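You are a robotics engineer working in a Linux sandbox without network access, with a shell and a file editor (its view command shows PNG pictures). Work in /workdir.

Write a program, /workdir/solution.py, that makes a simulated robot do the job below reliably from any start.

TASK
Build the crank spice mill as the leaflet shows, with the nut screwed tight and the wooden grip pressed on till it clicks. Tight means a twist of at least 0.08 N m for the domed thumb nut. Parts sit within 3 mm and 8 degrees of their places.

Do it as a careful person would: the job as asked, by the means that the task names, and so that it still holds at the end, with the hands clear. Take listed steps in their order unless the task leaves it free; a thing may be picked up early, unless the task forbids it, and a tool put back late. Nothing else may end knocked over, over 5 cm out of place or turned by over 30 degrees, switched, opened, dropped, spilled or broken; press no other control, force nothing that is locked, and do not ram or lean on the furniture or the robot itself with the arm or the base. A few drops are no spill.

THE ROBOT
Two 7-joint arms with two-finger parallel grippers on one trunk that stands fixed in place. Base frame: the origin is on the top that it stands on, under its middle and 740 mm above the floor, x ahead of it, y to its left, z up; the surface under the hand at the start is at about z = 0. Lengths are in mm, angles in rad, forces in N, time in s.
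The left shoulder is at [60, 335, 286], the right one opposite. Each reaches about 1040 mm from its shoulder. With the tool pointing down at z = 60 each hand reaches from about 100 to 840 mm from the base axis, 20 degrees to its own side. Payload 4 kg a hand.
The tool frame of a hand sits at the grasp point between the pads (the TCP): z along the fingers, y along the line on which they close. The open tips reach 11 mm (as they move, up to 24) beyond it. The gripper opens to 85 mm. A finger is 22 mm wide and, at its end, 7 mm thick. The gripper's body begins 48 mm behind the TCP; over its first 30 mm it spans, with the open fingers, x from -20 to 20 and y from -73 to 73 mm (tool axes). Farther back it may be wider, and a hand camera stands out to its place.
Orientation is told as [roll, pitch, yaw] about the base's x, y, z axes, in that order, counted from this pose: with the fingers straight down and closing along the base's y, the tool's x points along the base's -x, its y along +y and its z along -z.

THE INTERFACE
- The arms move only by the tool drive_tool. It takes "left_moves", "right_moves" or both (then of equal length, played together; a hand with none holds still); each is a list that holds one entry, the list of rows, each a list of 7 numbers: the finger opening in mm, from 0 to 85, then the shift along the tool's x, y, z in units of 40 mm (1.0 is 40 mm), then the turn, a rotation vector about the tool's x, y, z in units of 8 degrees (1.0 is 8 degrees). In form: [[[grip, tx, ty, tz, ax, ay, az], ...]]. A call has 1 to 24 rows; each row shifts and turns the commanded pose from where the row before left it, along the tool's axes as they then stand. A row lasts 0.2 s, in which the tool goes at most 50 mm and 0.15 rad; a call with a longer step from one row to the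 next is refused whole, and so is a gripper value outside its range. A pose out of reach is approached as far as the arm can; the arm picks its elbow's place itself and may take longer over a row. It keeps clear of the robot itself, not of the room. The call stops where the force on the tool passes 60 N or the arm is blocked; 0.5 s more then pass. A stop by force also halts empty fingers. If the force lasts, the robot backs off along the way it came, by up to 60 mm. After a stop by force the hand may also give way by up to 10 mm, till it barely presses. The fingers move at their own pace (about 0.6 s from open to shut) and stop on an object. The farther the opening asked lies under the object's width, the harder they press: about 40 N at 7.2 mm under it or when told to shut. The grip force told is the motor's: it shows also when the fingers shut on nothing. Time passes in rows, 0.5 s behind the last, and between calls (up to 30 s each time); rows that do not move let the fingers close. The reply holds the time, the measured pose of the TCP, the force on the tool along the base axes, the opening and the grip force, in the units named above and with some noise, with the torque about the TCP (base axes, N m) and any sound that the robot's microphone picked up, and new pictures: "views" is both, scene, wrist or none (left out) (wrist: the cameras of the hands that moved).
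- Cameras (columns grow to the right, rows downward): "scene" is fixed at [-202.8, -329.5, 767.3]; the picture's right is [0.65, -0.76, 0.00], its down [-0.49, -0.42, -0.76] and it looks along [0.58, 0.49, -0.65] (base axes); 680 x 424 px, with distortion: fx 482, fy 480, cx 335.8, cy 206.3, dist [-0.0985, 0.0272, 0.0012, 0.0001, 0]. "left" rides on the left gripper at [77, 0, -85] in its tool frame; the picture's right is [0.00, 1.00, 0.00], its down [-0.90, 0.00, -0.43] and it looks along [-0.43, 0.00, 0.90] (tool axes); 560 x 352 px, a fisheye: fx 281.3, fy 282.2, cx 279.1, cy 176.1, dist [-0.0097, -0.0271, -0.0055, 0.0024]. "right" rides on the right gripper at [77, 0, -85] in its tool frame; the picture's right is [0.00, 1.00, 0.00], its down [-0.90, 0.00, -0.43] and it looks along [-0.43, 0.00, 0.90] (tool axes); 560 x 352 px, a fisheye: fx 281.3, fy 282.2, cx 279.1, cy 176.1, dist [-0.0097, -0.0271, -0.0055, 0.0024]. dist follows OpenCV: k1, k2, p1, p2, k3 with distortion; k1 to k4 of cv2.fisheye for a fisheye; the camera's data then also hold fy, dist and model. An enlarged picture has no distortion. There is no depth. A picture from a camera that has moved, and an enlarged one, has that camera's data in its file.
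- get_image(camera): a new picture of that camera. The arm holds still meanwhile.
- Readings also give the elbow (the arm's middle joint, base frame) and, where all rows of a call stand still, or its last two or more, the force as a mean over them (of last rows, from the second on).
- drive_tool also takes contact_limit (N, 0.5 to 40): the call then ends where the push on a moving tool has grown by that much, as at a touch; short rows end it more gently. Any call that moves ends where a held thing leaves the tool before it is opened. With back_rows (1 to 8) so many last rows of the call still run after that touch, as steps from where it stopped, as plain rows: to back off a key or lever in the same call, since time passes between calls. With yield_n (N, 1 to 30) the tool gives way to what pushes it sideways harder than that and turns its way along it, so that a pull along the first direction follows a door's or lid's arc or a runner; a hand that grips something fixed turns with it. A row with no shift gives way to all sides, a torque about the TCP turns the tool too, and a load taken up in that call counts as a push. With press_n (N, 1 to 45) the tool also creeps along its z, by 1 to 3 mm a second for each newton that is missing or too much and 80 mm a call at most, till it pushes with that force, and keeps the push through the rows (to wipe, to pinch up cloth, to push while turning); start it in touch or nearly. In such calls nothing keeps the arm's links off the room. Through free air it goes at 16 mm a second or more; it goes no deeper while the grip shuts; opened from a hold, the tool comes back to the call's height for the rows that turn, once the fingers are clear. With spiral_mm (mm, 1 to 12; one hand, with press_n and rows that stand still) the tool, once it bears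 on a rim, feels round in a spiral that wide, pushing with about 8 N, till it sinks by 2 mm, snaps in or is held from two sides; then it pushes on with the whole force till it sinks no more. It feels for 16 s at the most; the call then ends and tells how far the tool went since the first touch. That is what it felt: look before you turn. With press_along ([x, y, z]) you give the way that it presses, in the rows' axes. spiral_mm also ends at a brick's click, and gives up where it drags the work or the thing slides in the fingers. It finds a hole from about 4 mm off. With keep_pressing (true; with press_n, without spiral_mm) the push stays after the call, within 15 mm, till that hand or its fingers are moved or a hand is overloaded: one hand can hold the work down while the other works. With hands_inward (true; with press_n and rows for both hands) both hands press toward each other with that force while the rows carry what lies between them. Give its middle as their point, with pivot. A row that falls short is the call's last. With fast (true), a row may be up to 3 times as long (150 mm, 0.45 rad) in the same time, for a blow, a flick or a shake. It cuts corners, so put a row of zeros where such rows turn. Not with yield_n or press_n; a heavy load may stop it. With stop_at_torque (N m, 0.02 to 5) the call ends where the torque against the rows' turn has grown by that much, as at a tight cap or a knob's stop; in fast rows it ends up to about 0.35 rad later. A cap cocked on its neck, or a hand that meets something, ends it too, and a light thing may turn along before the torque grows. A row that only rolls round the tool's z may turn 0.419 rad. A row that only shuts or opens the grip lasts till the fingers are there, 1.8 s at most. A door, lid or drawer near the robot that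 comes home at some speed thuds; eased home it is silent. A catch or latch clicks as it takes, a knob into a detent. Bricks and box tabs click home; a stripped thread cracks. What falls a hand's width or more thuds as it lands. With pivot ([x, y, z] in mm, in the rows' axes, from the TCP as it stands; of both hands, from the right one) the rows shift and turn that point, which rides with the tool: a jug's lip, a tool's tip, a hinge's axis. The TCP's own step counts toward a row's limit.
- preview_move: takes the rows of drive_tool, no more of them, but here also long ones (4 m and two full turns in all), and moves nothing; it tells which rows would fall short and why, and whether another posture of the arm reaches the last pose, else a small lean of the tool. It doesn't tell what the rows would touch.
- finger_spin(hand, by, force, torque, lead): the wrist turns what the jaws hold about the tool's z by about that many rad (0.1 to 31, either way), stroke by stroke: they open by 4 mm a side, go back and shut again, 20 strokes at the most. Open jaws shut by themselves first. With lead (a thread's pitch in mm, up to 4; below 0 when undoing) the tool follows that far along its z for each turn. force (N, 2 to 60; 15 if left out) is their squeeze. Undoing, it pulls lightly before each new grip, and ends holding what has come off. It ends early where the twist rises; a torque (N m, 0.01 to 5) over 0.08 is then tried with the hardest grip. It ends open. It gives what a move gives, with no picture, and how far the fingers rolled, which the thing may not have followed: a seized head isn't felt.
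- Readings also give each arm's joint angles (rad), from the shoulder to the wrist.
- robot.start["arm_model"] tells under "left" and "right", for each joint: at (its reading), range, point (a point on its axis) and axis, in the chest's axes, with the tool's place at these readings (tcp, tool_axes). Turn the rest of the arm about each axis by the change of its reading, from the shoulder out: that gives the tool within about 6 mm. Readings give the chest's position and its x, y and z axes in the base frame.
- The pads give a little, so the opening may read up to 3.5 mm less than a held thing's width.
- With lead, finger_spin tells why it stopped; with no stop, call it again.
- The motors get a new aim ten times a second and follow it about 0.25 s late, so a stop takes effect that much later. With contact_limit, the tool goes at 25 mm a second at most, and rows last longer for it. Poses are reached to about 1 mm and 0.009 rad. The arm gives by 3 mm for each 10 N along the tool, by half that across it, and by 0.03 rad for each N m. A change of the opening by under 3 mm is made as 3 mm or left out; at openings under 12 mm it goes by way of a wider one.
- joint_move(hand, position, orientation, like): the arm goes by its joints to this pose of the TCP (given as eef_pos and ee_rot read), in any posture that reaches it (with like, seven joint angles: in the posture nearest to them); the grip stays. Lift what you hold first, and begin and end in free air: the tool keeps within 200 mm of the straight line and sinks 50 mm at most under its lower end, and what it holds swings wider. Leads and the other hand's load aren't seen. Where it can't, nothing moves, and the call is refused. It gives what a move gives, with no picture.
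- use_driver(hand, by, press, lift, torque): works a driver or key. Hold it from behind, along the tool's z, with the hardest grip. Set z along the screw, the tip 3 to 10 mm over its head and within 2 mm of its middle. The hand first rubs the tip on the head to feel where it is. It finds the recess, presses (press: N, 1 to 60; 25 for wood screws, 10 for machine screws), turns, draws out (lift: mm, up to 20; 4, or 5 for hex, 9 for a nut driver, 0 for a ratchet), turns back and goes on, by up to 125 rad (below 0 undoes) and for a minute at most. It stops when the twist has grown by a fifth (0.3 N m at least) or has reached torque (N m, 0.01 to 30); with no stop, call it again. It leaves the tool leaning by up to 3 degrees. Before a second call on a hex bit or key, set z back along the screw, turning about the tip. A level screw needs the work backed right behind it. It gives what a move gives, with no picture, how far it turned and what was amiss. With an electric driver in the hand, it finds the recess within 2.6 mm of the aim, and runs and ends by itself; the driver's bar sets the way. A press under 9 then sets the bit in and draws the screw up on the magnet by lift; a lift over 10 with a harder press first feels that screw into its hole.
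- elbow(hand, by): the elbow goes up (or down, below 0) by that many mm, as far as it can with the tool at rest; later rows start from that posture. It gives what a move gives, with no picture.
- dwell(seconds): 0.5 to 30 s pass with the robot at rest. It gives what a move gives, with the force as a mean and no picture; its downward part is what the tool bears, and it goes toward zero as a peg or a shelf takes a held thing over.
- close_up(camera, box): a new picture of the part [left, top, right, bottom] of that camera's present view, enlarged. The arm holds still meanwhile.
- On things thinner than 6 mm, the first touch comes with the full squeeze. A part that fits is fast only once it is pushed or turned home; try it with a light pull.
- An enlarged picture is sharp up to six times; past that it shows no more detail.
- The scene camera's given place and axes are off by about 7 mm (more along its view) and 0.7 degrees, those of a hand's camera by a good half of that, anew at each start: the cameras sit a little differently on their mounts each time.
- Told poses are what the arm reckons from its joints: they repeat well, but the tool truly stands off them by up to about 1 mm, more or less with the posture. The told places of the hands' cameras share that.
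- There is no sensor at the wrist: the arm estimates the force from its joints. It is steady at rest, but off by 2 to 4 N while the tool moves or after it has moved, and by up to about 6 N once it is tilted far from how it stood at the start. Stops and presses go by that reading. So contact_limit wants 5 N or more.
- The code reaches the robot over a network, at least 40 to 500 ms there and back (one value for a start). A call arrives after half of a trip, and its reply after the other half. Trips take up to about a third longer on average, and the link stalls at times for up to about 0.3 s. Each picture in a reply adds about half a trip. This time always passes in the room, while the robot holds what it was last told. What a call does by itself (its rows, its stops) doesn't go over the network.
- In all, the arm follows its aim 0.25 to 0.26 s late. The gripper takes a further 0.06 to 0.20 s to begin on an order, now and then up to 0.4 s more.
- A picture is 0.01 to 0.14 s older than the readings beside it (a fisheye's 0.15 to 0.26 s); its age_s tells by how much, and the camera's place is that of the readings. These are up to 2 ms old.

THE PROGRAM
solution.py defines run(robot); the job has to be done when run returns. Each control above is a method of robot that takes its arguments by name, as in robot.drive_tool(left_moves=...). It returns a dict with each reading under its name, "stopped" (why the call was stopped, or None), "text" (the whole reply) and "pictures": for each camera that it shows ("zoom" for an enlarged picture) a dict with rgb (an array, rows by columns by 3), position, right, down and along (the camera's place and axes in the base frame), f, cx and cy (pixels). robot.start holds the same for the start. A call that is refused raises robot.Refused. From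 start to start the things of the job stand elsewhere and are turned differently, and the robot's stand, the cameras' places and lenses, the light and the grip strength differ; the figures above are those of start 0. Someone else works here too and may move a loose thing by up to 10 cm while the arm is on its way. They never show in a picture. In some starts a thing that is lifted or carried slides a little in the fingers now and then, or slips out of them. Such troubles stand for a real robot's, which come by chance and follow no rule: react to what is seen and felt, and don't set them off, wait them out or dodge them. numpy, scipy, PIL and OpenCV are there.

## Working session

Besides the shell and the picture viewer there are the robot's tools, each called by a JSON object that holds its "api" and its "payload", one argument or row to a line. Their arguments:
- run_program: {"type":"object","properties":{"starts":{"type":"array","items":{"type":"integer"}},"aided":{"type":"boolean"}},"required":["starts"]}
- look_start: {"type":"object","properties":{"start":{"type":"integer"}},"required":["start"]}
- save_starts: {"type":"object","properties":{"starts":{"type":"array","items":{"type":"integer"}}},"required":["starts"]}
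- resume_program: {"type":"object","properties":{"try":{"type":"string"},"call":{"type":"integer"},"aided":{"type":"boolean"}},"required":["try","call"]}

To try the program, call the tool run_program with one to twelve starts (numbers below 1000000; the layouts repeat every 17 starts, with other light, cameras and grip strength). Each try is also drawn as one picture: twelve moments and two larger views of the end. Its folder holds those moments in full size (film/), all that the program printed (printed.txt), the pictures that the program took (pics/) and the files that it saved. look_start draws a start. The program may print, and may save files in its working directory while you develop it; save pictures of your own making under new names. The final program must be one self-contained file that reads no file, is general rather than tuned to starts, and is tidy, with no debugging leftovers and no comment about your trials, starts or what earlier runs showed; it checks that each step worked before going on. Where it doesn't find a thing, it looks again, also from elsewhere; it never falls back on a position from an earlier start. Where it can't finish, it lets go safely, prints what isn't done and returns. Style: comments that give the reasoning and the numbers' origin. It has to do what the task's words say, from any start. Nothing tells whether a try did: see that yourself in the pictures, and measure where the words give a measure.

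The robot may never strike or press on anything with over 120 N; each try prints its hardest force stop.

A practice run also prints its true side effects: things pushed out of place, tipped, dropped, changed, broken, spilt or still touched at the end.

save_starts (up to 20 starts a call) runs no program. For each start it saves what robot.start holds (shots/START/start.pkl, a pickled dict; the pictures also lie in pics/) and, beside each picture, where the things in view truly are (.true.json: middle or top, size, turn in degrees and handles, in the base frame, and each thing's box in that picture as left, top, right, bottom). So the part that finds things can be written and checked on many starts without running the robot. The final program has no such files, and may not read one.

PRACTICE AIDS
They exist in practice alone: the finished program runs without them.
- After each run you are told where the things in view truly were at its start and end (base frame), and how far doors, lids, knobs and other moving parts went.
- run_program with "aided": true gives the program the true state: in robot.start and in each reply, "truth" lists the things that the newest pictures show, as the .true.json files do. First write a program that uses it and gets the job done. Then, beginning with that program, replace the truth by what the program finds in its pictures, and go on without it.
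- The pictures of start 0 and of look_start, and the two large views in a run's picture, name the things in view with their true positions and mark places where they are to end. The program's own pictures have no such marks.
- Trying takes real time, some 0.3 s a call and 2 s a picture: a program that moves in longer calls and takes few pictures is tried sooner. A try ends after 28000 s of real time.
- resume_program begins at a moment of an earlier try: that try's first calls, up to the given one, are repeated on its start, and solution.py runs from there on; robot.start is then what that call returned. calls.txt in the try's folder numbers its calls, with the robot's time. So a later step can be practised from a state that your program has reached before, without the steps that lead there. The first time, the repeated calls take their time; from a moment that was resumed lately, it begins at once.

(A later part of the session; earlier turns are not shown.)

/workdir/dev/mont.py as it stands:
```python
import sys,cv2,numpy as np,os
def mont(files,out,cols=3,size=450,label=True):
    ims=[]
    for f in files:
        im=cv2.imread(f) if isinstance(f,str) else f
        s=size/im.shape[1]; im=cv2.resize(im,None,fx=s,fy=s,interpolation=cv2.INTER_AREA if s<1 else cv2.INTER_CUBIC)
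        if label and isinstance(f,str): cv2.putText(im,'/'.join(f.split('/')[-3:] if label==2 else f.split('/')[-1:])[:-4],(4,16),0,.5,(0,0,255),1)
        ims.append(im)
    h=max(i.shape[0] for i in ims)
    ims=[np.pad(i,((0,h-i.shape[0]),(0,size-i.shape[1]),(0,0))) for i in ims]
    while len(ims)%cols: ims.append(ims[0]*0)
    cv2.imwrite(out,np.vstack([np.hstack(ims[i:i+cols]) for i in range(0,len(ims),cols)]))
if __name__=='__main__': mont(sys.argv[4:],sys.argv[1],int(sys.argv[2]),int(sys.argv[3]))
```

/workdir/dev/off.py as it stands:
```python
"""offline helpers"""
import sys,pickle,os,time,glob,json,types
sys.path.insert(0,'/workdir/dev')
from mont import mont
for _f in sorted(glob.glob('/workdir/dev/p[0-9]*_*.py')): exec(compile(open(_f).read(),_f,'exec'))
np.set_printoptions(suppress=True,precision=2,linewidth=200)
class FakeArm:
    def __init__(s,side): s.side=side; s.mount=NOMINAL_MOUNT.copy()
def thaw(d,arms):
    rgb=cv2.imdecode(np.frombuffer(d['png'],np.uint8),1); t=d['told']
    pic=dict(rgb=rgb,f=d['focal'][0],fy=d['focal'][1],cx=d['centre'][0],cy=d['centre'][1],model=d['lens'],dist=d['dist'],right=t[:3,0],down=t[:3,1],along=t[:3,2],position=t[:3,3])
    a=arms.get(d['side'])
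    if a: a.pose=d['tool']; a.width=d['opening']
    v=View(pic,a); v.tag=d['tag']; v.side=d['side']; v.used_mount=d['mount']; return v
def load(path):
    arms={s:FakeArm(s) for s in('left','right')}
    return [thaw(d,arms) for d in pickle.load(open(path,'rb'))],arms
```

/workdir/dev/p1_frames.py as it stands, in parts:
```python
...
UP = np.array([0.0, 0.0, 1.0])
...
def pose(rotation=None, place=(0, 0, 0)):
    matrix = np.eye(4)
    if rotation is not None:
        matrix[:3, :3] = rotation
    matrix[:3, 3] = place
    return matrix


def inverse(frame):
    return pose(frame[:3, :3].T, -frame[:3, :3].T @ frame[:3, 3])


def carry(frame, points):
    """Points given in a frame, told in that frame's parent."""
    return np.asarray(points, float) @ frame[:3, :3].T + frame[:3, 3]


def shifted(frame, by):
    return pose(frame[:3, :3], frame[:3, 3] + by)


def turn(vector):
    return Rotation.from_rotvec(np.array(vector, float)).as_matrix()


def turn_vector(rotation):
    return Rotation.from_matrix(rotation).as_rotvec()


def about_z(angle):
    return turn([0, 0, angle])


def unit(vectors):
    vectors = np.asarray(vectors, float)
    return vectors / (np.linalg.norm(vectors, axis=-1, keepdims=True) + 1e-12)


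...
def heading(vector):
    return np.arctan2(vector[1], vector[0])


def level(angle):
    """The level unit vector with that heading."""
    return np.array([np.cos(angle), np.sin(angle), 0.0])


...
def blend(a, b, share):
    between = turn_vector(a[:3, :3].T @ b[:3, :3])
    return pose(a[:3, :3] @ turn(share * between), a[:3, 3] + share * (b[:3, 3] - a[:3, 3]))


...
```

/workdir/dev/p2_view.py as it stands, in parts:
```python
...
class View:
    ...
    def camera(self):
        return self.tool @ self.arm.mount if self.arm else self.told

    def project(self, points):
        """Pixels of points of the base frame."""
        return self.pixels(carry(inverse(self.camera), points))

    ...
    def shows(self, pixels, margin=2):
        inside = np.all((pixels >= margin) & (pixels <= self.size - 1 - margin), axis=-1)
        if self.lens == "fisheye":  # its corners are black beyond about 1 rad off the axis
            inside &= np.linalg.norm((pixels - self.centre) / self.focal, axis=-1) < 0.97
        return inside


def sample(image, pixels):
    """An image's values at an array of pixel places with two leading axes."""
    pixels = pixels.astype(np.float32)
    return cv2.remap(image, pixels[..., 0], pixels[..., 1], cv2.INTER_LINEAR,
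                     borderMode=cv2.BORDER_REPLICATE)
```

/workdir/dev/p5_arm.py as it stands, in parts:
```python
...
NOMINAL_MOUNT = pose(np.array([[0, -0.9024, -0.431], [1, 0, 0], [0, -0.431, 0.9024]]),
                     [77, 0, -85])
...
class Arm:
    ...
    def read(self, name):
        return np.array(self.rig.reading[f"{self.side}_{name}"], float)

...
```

View /tmp/a.png

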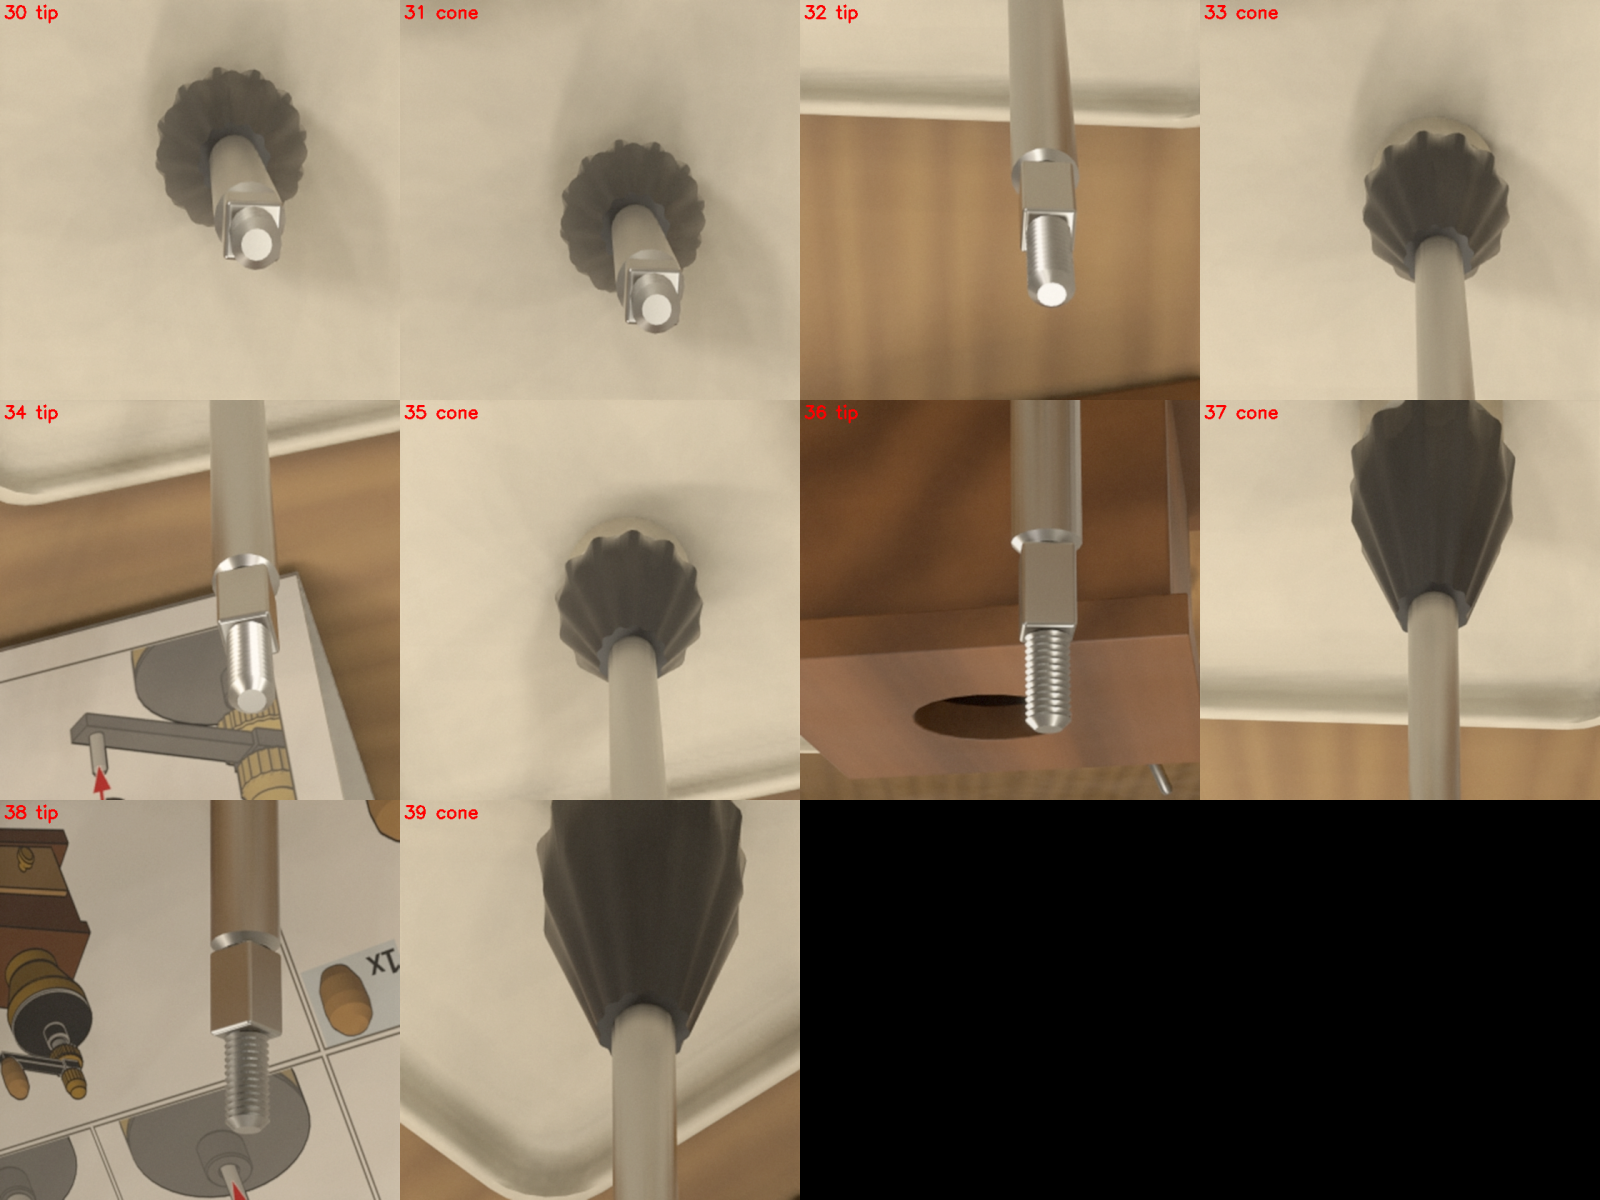

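View /tmp/b.png

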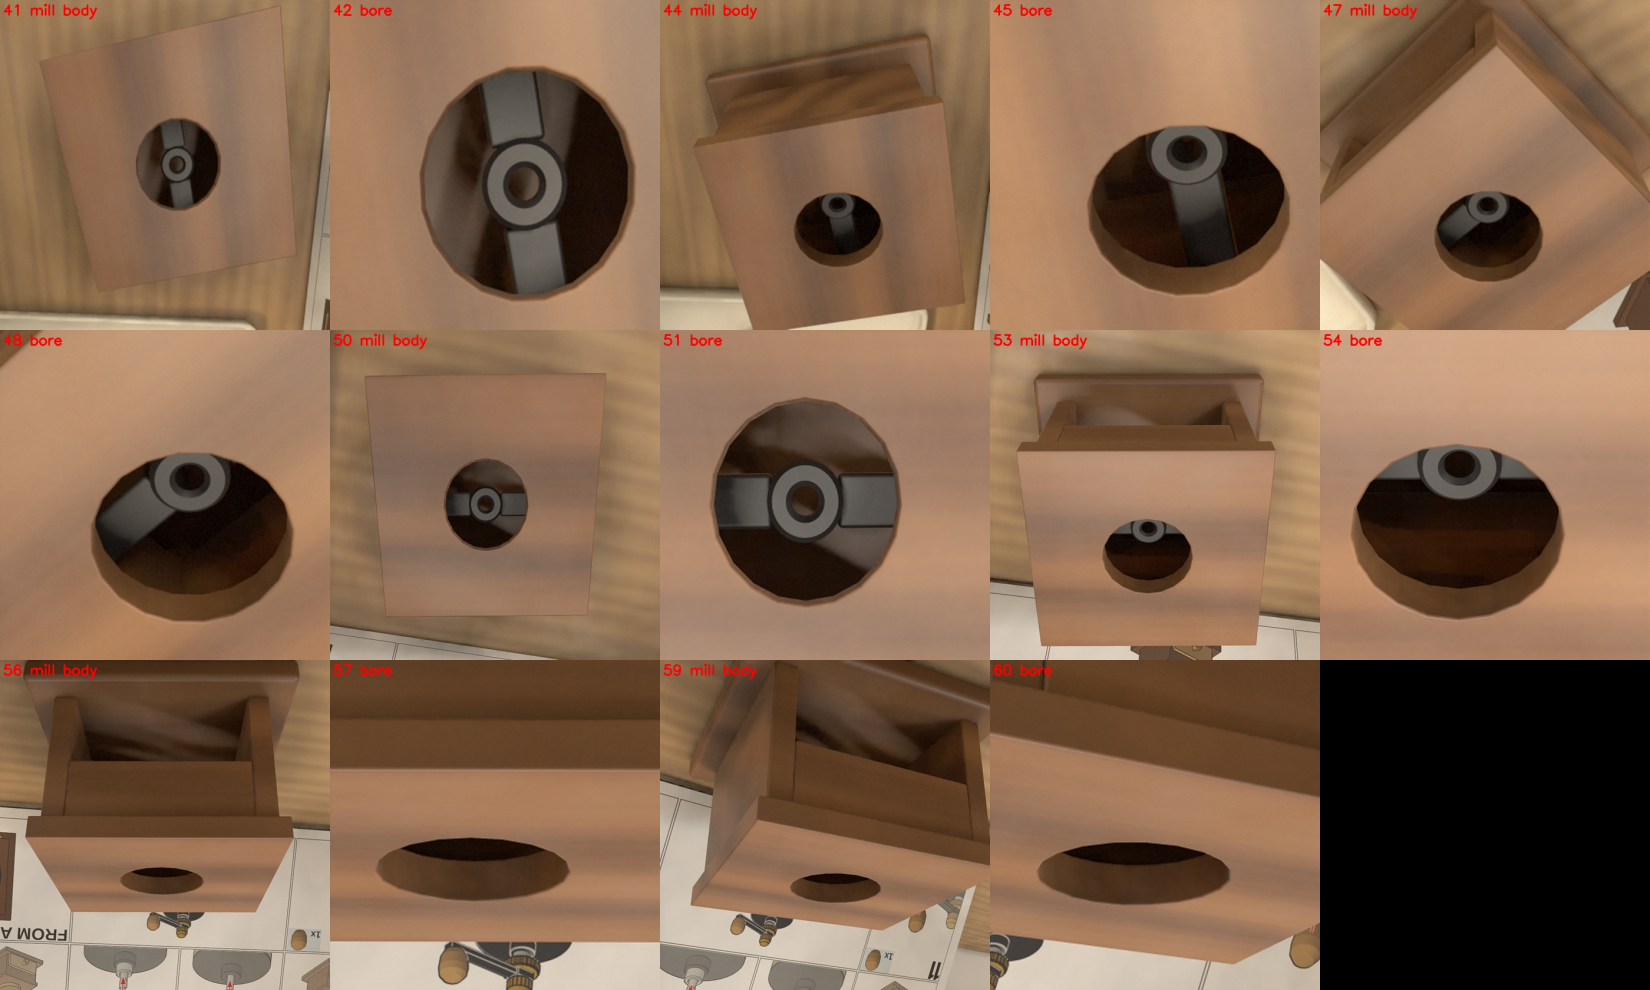

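```bash
cd /workdir; cat > dev/p3_shape.py <<'E'
# ======================================================================================
# Shapes: solids that tell which of their edges a camera can see
# ======================================================================================

SKIN = 0.25  # solids count as this much thinner, so that they don't hide their own edges


def line_edge(a, b, spacing):
    """Rows of (point, direction) along a straight edge, short of its corners."""
    a, b = np.array(a, float), np.array(b, float)
    count = max(2, int(np.linalg.norm(b - a) / spacing))
    points = a + np.outer((np.arange(count) + 0.5) / count, b - a)
    return np.hstack([points, np.tile(unit(b - a), (count, 1))])


def ring_edge(radius, height, count):
    angle = np.arange(count) * 2 * np.pi / count
    cos, sin, zero = np.cos(angle), np.sin(angle), np.zeros(count)
    return np.stack([radius * cos, radius * sin, zero + height, -sin, cos, zero], axis=1)


class Box:
    """A block, given by its extent along x, y and z."""

    def __init__(self, x, y, z):
        self.low, self.high = np.sort(np.array([x, y, z], float), axis=1).T

    def holds(self, points, skin=SKIN):
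        return np.all((points > self.low + skin) & (points < self.high - skin), axis=-1)

    def distance(self, points):
        outside = np.maximum(self.low - points, points - self.high)
        return np.linalg.norm(np.maximum(outside, 0), axis=-1) + np.minimum(outside.max(-1), 0)

    def crossed(self, points, eye):
        """Whether the block lies between each point and the eye."""
        ends = (np.array([self.low, self.high])[:, None] - points) / (eye - points + 1e-9)
        enter, leave = ends.min(axis=0).max(axis=-1), ends.max(axis=0).min(axis=-1)
        return (enter < leave) & (leave > 0) & (enter < 1)

    def edges(self, _eye, spacing):
        found = []
        for axis in range(3):
            for picks in ((0, 0), (0, 1), (1, 0), (1, 1)):
                a = np.where(np.insert(picks, axis, 0), self.high, self.low)
                b = np.where(np.insert(picks, axis, 1), self.high, self.low)
                found.append(line_edge(a, b, spacing))
        return np.vstack(found)

    def surface(self, spacing):
        ticks = [np.linspace(a, b, int(np.ceil((b - a) / spacing)) + 1)
                 for a, b in zip(self.low, self.high)]
        points = np.stack(np.meshgrid(*ticks), axis=-1).reshape(-1, 3)
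        return points[~self.holds(points)]


class Lathe:
    """A turned solid: its section as (radius, height) corners, counter-clockwise."""

    GRID = 10  # cells to the mm in the table of what is inside

    def __init__(self, section, frame=None):
        self.section = np.array(section, float)
        self.frame = pose() if frame is None else frame
        self.origin = np.array([-1.0, self.section[:, 1].min() - 1])
        cells = np.round((self.section - self.origin) * self.GRID).astype(np.int32)
        cells[self.section[:, 0] == 0, 0] = 0
        filled = cv2.fillPoly(np.zeros(cells.max(axis=0)[::-1] + self.GRID, np.uint8), [cells], 1)
        self.depth = (cv2.distanceTransform(filled, cv2.DIST_L2, 3)
                      - cv2.distanceTransform(1 - filled, cv2.DIST_L2, 3)) / self.GRID

    def holds(self, points, skin=SKIN):
        local = carry(inverse(self.frame), points)
        column = (np.hypot(local[..., 0], local[..., 1]) - self.origin[0]) * self.GRID
        row = (local[..., 2] - self.origin[1]) * self.GRID
        return self.depth[np.clip(row, 0, self.depth.shape[0] - 1).astype(int),
                          np.clip(column, 0, self.depth.shape[1] - 1).astype(int)] > skin

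    def edges(self, eye, spacing):
        """Sharp corners, and the outline where the surface turns away from the eye."""
        eye = carry(inverse(self.frame), eye)
        sides = np.roll(self.section, -1, axis=0) - self.section
        normals = unit(sides[:, ::-1] * [1, -1])
        found = []
        for k, (radius, height) in enumerate(self.section):
            if radius > 0:
                ring = ring_edge(radius, height, int(np.clip(2 * np.pi * radius / spacing, 16, 96)))
                if normals[k - 1] @ normals[k] > np.cos(0.55):  # too blunt to show by itself
                    sight = np.stack([ring[:, :2] @ eye[:2] / radius - radius,
                                      eye[2] - ring[:, 2]], axis=1)
                    ring = ring[(sight @ normals[k - 1]) * (sight @ normals[k]) < 0]
                found.append(ring)
            outward, upward = normals[k]
            if outward > 0.05 and np.linalg.norm(sides[k]) > 1.5:
                cosine = (radius - upward * (eye[2] - height) / outward) / np.hypot(*eye[:2] + 1e-9)
                for sign in (-1, 1) if abs(cosine) < 0.97 else ():
                    ray = level(heading(eye) + sign * np.arccos(cosine))
                    far = self.section[k] + sides[k]
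                    found.append(line_edge(radius * ray + height * UP, far[0] * ray + far[1] * UP,
                                           spacing))
        found = np.vstack(found)
        return np.hstack([carry(self.frame, found[:, :3]), found[:, 3:] @ self.frame[:3, :3].T])

    def surface(self, spacing):
        rings = []
        for a, b in zip(self.section, np.roll(self.section, -1, axis=0)):
            for radius, height in np.linspace(a, b, int(np.linalg.norm(b - a) / spacing) + 2)[:-1]:
                rings.append(ring_edge(radius, height, int(2 * np.pi * radius / spacing) + 4))
        return carry(self.frame, np.vstack(rings)[:, :3])


class Shape:
    """Solids less hollows. `grain` is how far the real edges stray from these (mm)."""

    def __init__(self, solids, hollows=(), spacing=2.0, grain=0.15):
        self.solids, self.hollows = list(solids), list(hollows)
        self.spacing, self.grain = spacing, grain
        cloud = np.vstack([piece.surface(5.0) for piece in self.solids + self.hollows])
        self.cloud = cloud[self.holds(cloud, -SKIN) & ~self.holds(cloud)]
        self.low, self.high = self.cloud.min(axis=0), self.cloud.max(axis=0)
        self.middle = (self.low + self.high) / 2
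        self.reach = np.linalg.norm(self.cloud - self.middle, axis=1).max()

    def holds(self, points, skin=SKIN):
        inside = np.any([piece.holds(points, skin) for piece in self.solids], axis=0)
        for piece in self.hollows:
            inside &= ~piece.holds(points, -skin)
        return inside

    def hides(self, points, eye):
        """Whether the shape lies between each point and the eye (all in the shape's frame)."""
        sight = unit(eye - points)
        nearest = np.einsum("ij,ij->i", self.middle - points, sight)
        aside = np.linalg.norm(points + nearest[:, None] * sight - self.middle, axis=1)
        near = (aside < self.reach) & (nearest > -self.reach)
        steps = np.maximum(nearest[near] - self.reach, 0.5)[:, None] + np.linspace(
            0, 2 * self.reach, int(min(self.reach * 2.5, 90)))
        hidden = np.zeros(len(points), bool)
        hidden[near] = self.holds(points[near, None] + steps[..., None] * sight[near, None]).any(1)
        return hidden

    def edges(self, eye):
        """Rows of (point, direction) on the edges that show from the eye."""
        found = np.vstack([piece.edges(eye, self.spacing) for piece in self.solids + self.hollows])
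        found = found[self.holds(found[:, :3], -SKIN)]
        return found[~self.hides(found[:, :3], eye)]


def tip_reach(opening):
    """How far the fingertips stand beyond the TCP: they swing on links 57 mm long, from
    11 mm when open to 24 mm when nearly shut."""
    return np.sqrt(57.0 ** 2 - (opening / 2 - 6.5) ** 2) - 33.3


def gripper(opening):
    """The gripper as blocks in the tool's frame."""
    tip, half = tip_reach(opening), opening / 2
    blocks = [Box((-20, 20), (-40, 40), (-78, -48)), Box((-42, 42), (-45, 45), (-300, -78)),
              Box((40, 100), (-32, 32), (-135, -88))]  # palm, wrist, camera
    for side in (-1, 1):
        blocks += [Box((-11, 11), (side * half, side * (half + 6.5)), (tip - 38, tip)),
                   Box((-8, 8), (side * half, side * (half + 13)), (tip - 45, tip - 4)),
                   Box((-20, 20), (side * half, side * (half + 31)), (tip - 62, tip - 42)),
                   Box((-20, 20), (side * min(half, 12), side * (half / 2 + 52)), (-100, tip - 62))]
    return blocks


E
cat > dev/p4_fit.py <<'E'
# ======================================================================================
# Fitting a shape to the edges in pictures
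# ======================================================================================

SLIDE, SWIVEL, LIFT, TILT = (0, 1), (5,), (2,), (3, 4)  # the six freedoms, by their index
VIEW_SLACK = 0.35  # mm by which single views may disagree, as the told poses are a little off


def tones(view):
    """The picture on a scale on which edges are about as strong in shade as in light."""
    if not hasattr(view, "tones"):
        view.tones = np.log(view.rgb.astype(np.float32) + 25)
    return view.tones


def visible_edges(shape, frame, view, others=()):
    """Points and directions (base frame) of the shape's edges that the view shows."""
    eye = view.camera[:3, 3]
    edges = shape.edges(carry(inverse(frame), eye))
    points, directions = carry(frame, edges[:, :3]), edges[:, 3:] @ frame[:3, :3].T
    keep = view.shows(view.project(points), 4)
    keep &= np.linalg.norm(np.cross(directions, unit(points - eye)), axis=1) > 0.2
    if view.arm:
        local = carry(inverse(view.tool), points)
        for block in gripper(view.opening)[3:] + gripper(view.opening)[:1]:
            keep &= ~block.crossed(local, view.arm.mount[:3, 3])
    for other, place in others:
        into = inverse(place)
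        keep &= ~other.hides(carry(into, points), carry(into, eye))
    return points[keep], directions[keep]


class Edges:
    """The steps in brightness or colour that a view shows across a set of model edges."""

    def __init__(self, view, points, directions, span):
        self.view, self.points = view, points
        pixels = view.project(points)
        along = unit(view.project(points + 0.2 * directions) - pixels)
        across = along[:, ::-1] * [1, -1]
        # How many pixels an edge moves across itself for a mm along each base axis.
        self.rate = np.stack([np.sum((view.project(points + axis) - pixels) * across, axis=1)
                              for axis in np.eye(3) * 0.1], axis=1) / 0.1
        self.scale = np.linalg.norm(self.rate, axis=1) + 1e-6
        self.rate /= self.scale[:, None]
        reach = int(np.clip(span * np.median(self.scale), 4, 70)) + 3
        steps = np.arange(-reach, reach + 1)
        lines = pixels[:, None] + steps[None, :, None] * across[:, None]
        profile = sum(sample(tones(view), lines + side * along[:, None]) for side in (-2, 0, 2)) / 3
        slope = cv2.sepFilter2D(profile, -1, np.array([-1, -2, 0, 2, 1]) / 8, np.ones(1))
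        strength = np.sqrt(np.mean(slope ** 2, axis=2)) * view.shows(lines)
        before, middle, after = strength[:, 1:-3], strength[:, 2:-2], strength[:, 3:-1]
        peak = (middle > before) & (middle >= after)
        fine = 0.5 * (before - after) / np.minimum(before - 2 * middle + after, -1e-9)
        self.offsets = (steps[2:-2] + np.where(peak, fine, 0)) / self.scale[:, None]
        # Grain and wood figure stay near 0.005 a pixel; real edges reach 0.03 and more.
        self.weights = peak * middle ** 2 / (middle ** 2 + 0.016 ** 2)

    def match(self, moved, width):
        """For edges moved across by so many mm: the gap to the likeliest step, and its weight."""
        width = np.maximum(width, 0.7 / self.scale)[:, None]
        gaps = self.offsets - moved[:, None]
        likely = self.weights * np.exp(-0.5 * (gaps / width) ** 2)
        best = np.arange(len(gaps)), likely.argmax(axis=1)
        return gaps[best], likely[best]


class Fit:
    """A shape's fitted pose, with the share of its edges that each view bears out."""

    def __init__(self, frame, shares, counts):
        self.frame, self.shares = frame, np.array(shares)
        self.count = int(np.sum(counts))
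        self.share = float(np.average(shares, weights=np.add(counts, 1e-6))) if shares else 0.0


def fit(shape, frame, views, free, doubt=2.0, others=(), axes=None, sway=None):
    """Move a shape from a pose that is some `doubt` mm off until its edges meet those in the
    views. `free` lists the freedoms, along and about `axes` (the base's if left out); `sway`
    tells how far each may be expected to go (mm or rad)."""
    axes = np.eye(3) if axes is None else axes
    free = list(free)
    sway = np.array([20, 20, 20, 0.5, 0.5, 1.0] if sway is None else sway, float)[free]
    stiffness = np.concatenate([1 / sway, np.full(3 * len(views), 1 / VIEW_SLACK)]) ** 2
    gone, slack = np.zeros(len(free)), np.zeros(3 * len(views))
    widths = [max(doubt * 0.55 ** k, shape.grain) for k in range(9)
              if doubt * 0.55 ** (k - 1) > shape.grain] + [shape.grain]
    shares, counts = [], []
    for width in widths:
        pivot = carry(frame, shape.middle)
        sets = []
        for k, view in enumerate(views):
            points, directions = visible_edges(shape, frame, view, others)
            if len(points) < 6:
                continue
            edges = Edges(view, points, directions, 3.5 * width + 1)
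            effect = np.zeros((len(points), len(stiffness)))
            effect[:, :len(free)] = np.hstack([edges.rate @ axes,
                                               np.cross(points - pivot, edges.rate) @ axes])[:, free]
            effect[:, len(free) + 3 * k:len(free) + 3 * k + 3] = edges.rate * (len(views) > 1)
            sets.append((edges, effect))
        change = np.concatenate([np.zeros(len(free)), slack])
        so_far = np.concatenate([gone, np.zeros(len(slack))])
        for _ in range(6):
            normal, pull = np.diag(stiffness), -stiffness * (so_far + change)
            shares, counts = [], []
            for edges, effect in sets:
                gaps, weights = edges.match(effect @ change, width)
                shares.append(np.mean(weights))
                counts.append(len(weights))
                # Neighbouring points share their errors: about four count as one.
                weights = weights / (4 * np.maximum(width, 0.7 / edges.scale) ** 2)
                normal = normal + effect.T @ (effect * weights[:, None])
                pull = pull + effect.T @ (gaps * weights)
            change = change + np.linalg.solve(normal, pull)
        step = np.zeros(6)
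        step[free], slack = change[:len(free)], change[len(free):]
        gone = gone + step[free]
        frame = pose(turn(axes @ step[3:]), pivot + axes @ step[:3]) @ shifted(frame, -pivot)
    return Fit(frame, shares, counts)


E
cat >> dev/off.py <<'E'
def overlay(v,shape,frame,others=(),gamma=.7,im=None,col=(0,255,0)):
    if im is None: im=np.uint8(255*(v.rgb[:,:,::-1]/255.)**gamma).copy()
    p,d=visible_edges(shape,frame,v,others)
    for q in v.project(p): cv2.circle(im,tuple(np.int32(q*16)),14,col,-1,cv2.LINE_AA,4)
    return im
def section(v,frame,rr,zz,s=12,gamma=.7,step=5):
    """picture warped onto the plane through the frame's z axis that faces the camera (or a given heading)"""
    e=carry(inverse(frame),v.camera[:3,3]); side=level(heading(e)+np.pi/2)
    return plane(v,frame,np.zeros(3),side,UP,(-rr,rr),zz,s,gamma,step)
def plane(v,frame,o,a,b,ar,br,s=12,gamma=.7,step=5):
    A,B=np.meshgrid(np.arange(ar[0],ar[1],1/s),np.arange(br[1],br[0],-1/s))
    im=sample(v.rgb,v.project(carry(frame,np.array(o)+A[...,None]*np.array(a)+B[...,None]*np.array(b))))[:,:,::-1]
    im=np.uint8(255*(im/255.)**gamma).copy()
    for x in range(int(np.ceil(ar[0]/step)*step),int(ar[1]),step):
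        c=int(round((x-ar[0])*s)); im[::3,c]=(0,255,0) if x%(2*step) else (255,255,0)
        if x%(2*step)==0: cv2.putText(im,str(x),(c+2,12),0,.42,(0,0,255),1)
    for y in range(int(np.ceil(br[0]/step)*step),int(br[1]),step):
        r=min(im.shape[0]-1,int(round((br[1]-y)*s))); im[r,::3]=(0,255,0) if y%(2*step) else (255,255,0)
        if y%(2*step)==0: cv2.putText(im,str(y),(2,r-2),0,.42,(0,0,255),1)
    return im
def hcat(ims):
    h=max(i.shape[0] for i in ims); return np.hstack([np.pad(i,((0,h-i.shape[0]),(0,4),(0,0))) for i in ims])
def vcat(ims):
    w=max(i.shape[1] for i in ims); return np.vstack([np.pad(i,((0,4),(0,w-i.shape[1]),(0,0))) for i in ims])
E
cat > /tmp/g.py <<'E'
exec(open('/workdir/dev/off.py').read())
V,arms=load('runs/005_start0/D.pkl')
arms['left'].mount=NOMINAL_MOUNT@pose(turn([-.0005,-.004,.002]),[-4.4,-2.9,3.8])
arms['right'].mount=NOMINAL_MOUNT@pose(turn([.001,.005,-.0055]),[3.6,1.4,0.5])
by=lambda t:[v for v in V if v.tag==t]
def tube(ri,ro,z0,z1): return Lathe([(ri,z0),(ro,z0),(ro,z1),(ri,z1)])
P={'ring burr':(Shape([Lathe([(15,0),(20,0),(20,20),(26,20),(26,30),(15,30)])]),[274,537,4],0),
'brass hopper':(Shape([tube(44,46,42,50)]),[383,489,4],0),
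'hopper cover':(Shape([tube(40,46,4,6),tube(4.5,12,14,26)]),[260,6,4],0),
'spacer collar':(Shape([tube(4.5,9,0,12)]),[367,25,4],0),
'setting ring':(Shape([tube(4.5,17.5,0,10)],grain=.4),[363,-30,4],0),
'domed thumb nut':(Shape([Lathe([(0,0),(11.6,0),(11.6,12),(10,16),(6,19),(0,20)])],grain=.4),[360,-88,4],0),
'crank grip':(Shape([Lathe([(0,0),(8,0),(12,8),(14,20),(12,28),(6,32),(0,33)])],grain=.4),[226,-95,4],0),
'mill body':(Shape([Box((-54,54),(-54,54),(76,86))],[Lathe([(0,70),(20.5,70),(20.5,90),(0,90)])]),[433,171,0],-81),
'tip':(Shape([Lathe([(0,60),(4,60),(4,124),(2.5,125),(2.5,146),(1.5,147),(0,147)])],spacing=1),[445,384,5],-94)}
F={}
for n,(s,c,y) in P.items():
    t=time.time(); f=fit(s,pose(about_z(np.radians(y)),c),by(n),SLIDE+(SWIVEL if n=='mill body' else ()),2)
    print(n,f.frame[:3,3],np.degrees(heading(f.frame[:3,0])).round(2),f.shares,round(time.time()-t,2)); F[n]=f.frame
pickle.dump(F,open('/tmp/F.pkl','wb'))
a=hcat([section(V[20],F['brass hopper'],52,(-15,75),7),section(V[24],F['ring burr'],32,(-12,48),10)])
b=hcat([section(V[103],F['hopper cover'],50,(-20,40),7),section(V[95],F['spacer collar'],13,(-8,20),14),section(V[96],F['setting ring'],22,(-10,22),13)])
c=hcat([section(V[97],F['domed thumb nut'],16,(-8,26),13),section(V[99],F['crank grip'],18,(-8,40),10),section(V[36],F['tip'],8,(115,152),14),section(V[38],F['tip'],8,(115,152),14),section(V[39],F['tip'],18,(0,55),9)])
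cv2.imwrite('/tmp/a.png',vcat([a,b,c]))
E
python3 /tmp/g.py
```

```text
ring burr [275.21 537.55   4.  ] 0.0 [0.28 0.27 0.43 0.26 0.27 0.43 0.25 0.42 0.27] 0.36
brass hopper [383.8  488.53   4.  ] 0.0 [0.41 0.32 0.33 0.24 0.31 0.23] 0.24
hopper cover [260.18   6.28   4.  ] 0.0 [0.39 0.34 0.21 0.25 0.22 0.35 0.37 0.22] 0.46
spacer collar [366.75  24.15   4.  ] 0.0 [0.7  0.63 0.67 0.63 0.46] 0.1
setting ring [363.37 -30.46   4.  ] 0.0 [0.82 0.74 0.73 0.76 0.71] 0.1
domed thumb nut [359.68 -88.46   4.  ] 0.0 [0.81 0.76 0.82 0.78 0.73] 0.08
crank grip [225.99 -94.98   4.  ] 0.0 [0.46 0.48 0.51 0.54 0.5  0.49 0.54 0.48] 0.15
mill body [433.87 171.06   0.  ] -80.73 [0.37 0.41 0.6  0.68 0.72 0.72 0.67] 0.35
tip [445.54 383.84   5.  ] -94.0 [0.58 0.56 0.58 0.62 0.43] 0.19
```

View /tmp/a.png

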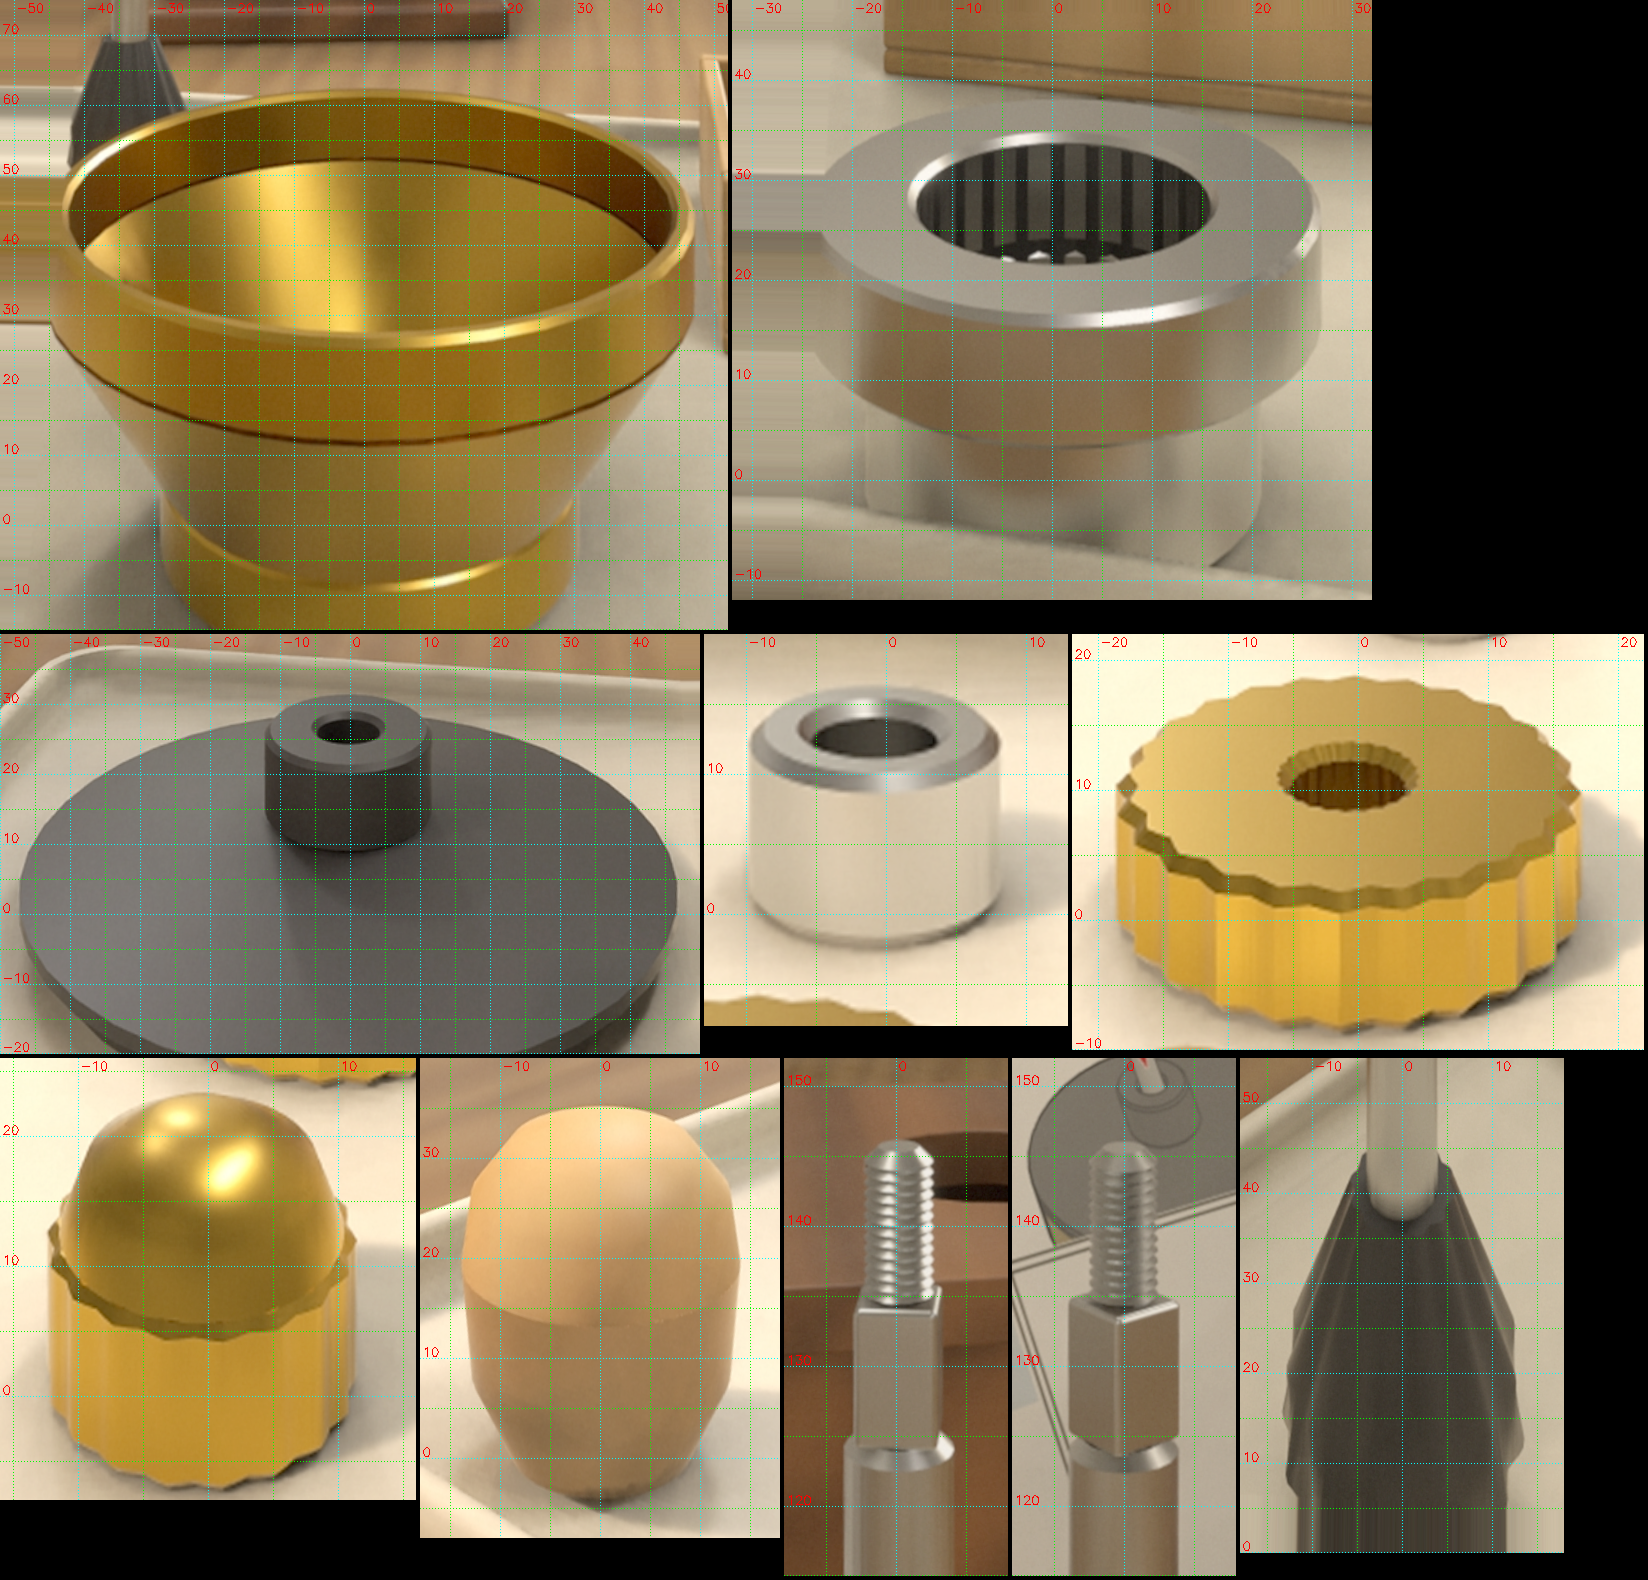

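```bash
cd /workdir; cat > dev/ba.py <<'E'
"""joint refinement of sizes, poses and mounts (development only)"""
def raw(pieces,eye,sp): return np.vstack([p.edges(eye,sp) for p in pieces])
def ba(items,arms,widths=(1,.6,.4,.25,.2,.15),slack=.35,cal=True,hyp=0.,verbose=True,psig=2.):
    # items: dict(name,make(params)->(solids,hollows),params dict,fixed set,frame,free,views,grain)
    idx={}; sig=[]
    def var(k,s):
        if k not in idx: idx[k]=len(sig); sig.append(s)
        return idx[k]
    for s in arms:
        for j in range(6): var((s,j),(10 if j<3 else .02) if cal else 1e-6)
    key=lambda v:(v.side,tuple(np.round(v.tool[:3,3])))
    for it in items:
        for j in it['free']: var((it['name'],j),20 if j<3 else 1)
        for p in it['params']:
            if p not in it.get('fixed',()): var((it['name'],p),psig)
        for v in it['views']:
            for j in range(3): var((key(v),j),slack)
            if hyp and not hasattr(v,'done'): v.tool=blend(v.tool,v.told@inverse(NOMINAL_MOUNT),hyp); v.done=1
    n=len(sig); sig=np.array(sig,float); tot=np.zeros(n); isslack=np.array([isinstance(k[0],tuple) for k in idx])
    for w in widths:
        sets=[]
        for it in items:
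            so,ho=it['make'](**it['params']); sh=Shape(so,ho,spacing=it.get('sp',1.97)); it['shape']=sh; F=it['frame']
            pert={p:sum(it['make'](**dict(it['params'],**{p:it['params'][p]+1e-4})),[]) for p in it['params'] if (it['name'],p) in idx}
            for v in it['views']:
                eye=carry(inverse(F),v.camera[:3,3]); E=raw(so+ho,eye,sh.spacing)
                P,Dd=visible_edges(sh,F,v,it.get('others',()))
                if len(P)<6: continue
                L=carry(inverse(F),P); k=np.argmin(((L[:,None]-E[None,:,:3])**2).sum(-1),1)
                ww=max(w,it.get('grain',.15)); e=Edges(v,P,Dd,3.5*ww+1.5); J=np.zeros((len(P),n))
                G=np.hstack([e.rate,np.cross(P-F[:3,3],e.rate)])
                for j in it['free']: J[:,idx[(it['name'],j)]]=G[:,j]
                for p,pc in pert.items():
                    E2=raw(pc,eye,sh.spacing)
                    if E2.shape==E.shape: J[:,idx[(it['name'],p)]]=np.clip((((E2-E)[k,:3]/1e-4)@F[:3,:3].T*e.rate).sum(1),-2,2)
                C=v.camera; G=-np.hstack([e.rate@C[:3,:3],np.cross(P-C[:3,3],e.rate)@C[:3,:3]])
                for j in range(6): J[:,idx[(v.side,j)]]=G[:,j]
                for j in range(3): J[:,idx[(key(v),j)]]=e.rate[:,j]
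                nz=np.flatnonzero(abs(J).sum(0)); sets.append((e,J[:,nz],nz,ww,it))
        x=np.where(isslack,tot,0); base=np.where(isslack,0,tot)
        for _ in range(8):
            N=np.diag(1/sig**2); b=-(base+x)/sig**2
            for it in items: it['sh']=[]
            for e,J,nz,ww,it in sets:
                g,wt=e.match(J@x[nz],ww); it['sh'].append(wt.mean()); wt=wt/(4*np.maximum(ww,.7/e.scale)**2)
                N[np.ix_(nz,nz)]+=J.T@(J*wt[:,None]); b[nz]+=J.T@(g*wt)
            x=x+np.linalg.solve(N,b)
        tot=base+x
        for s in arms:
            d=np.array([x[idx[(s,j)]] for j in range(6)]); arms[s].mount=arms[s].mount@pose(turn(d[3:]),d[:3])
        for it in items:
            d=np.zeros(6)
            for j in it['free']: d[j]=x[idx[(it['name'],j)]]
            it['frame']=pose(turn(d[3:])@it['frame'][:3,:3],it['frame'][:3,3]+d[:3])
            for p in it['params']:
                if (it['name'],p) in idx: it['params'][p]+=x[idx[(it['name'],p)]]
    sd=np.sqrt(np.diag(np.linalg.inv(N)))
    for s in arms:
        d=inverse(NOMINAL_MOUNT)@arms[s].mount
        sl=np.array([tot[i] for k,i in idx.items() if isinstance(k[0],tuple) and k[0][0]==s])
        print(s,d[:3,3],turn_vector(d[:3,:3])*1000,'sd',np.array([sd[idx[(s,j)]] for j in range(6)])*[1,1,1,1e3,1e3,1e3],'slack rms',np.sqrt((sl.reshape(-1,3)**2).mean(0)) if len(sl) else None)
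    if verbose:
      for it in items:
        print(it['name'],it['frame'][:3,3],np.degrees(Rotation.from_matrix(it['frame'][:3,:3]).as_euler('xyz')),'share',np.round(np.mean(it['sh']),2),' '.join(f'{p}={v:.2f}'+('?' if (it['name'],p) in idx and sd[idx[(it['name'],p)]]>.4 else '') for p,v in it['params'].items()))
E
cat > /tmp/g2.py <<'E'
exec(open('/workdir/dev/off.py').read()); exec(open('/workdir/dev/ba.py').read())
V,arms=load('runs/005_start0/D.pkl'); F=pickle.load(open('/tmp/F.pkl','rb'))
arms['left'].mount=NOMINAL_MOUNT@pose(turn([-.0005,-.004,.002]),[-4.4,-2.9,3.8])
arms['right'].mount=NOMINAL_MOUNT@pose(turn([.001,.005,-.0055]),[3.6,1.4,0.5])
by=lambda t:[v for v in V if v.tag==t]
b=F['mill body']; d=pose(about_z(np.radians(-94)),[266,397,4]); X,Y=np.eye(3)[:2]
cv2.imwrite('/tmp/a.png',vcat([hcat([plane(V[56],b,[0,-50,0],X,UP,(-68,68),(-8,92),6),plane(V[29],d,[-38,0,0],Y,UP,(-60,60),(-10,55),6.5)]),
 hcat([plane(V[25],d,[0,0,36],X,Y,(-50,50),(-62,62),6),plane(V[100],pose(about_z(np.radians(-68)),[490,-120,22]),[0,0,0],X,UP,(-55,55),(-25,30),7)])]))
E
python3 /tmp/g2.py
```

```text
(no output)
```

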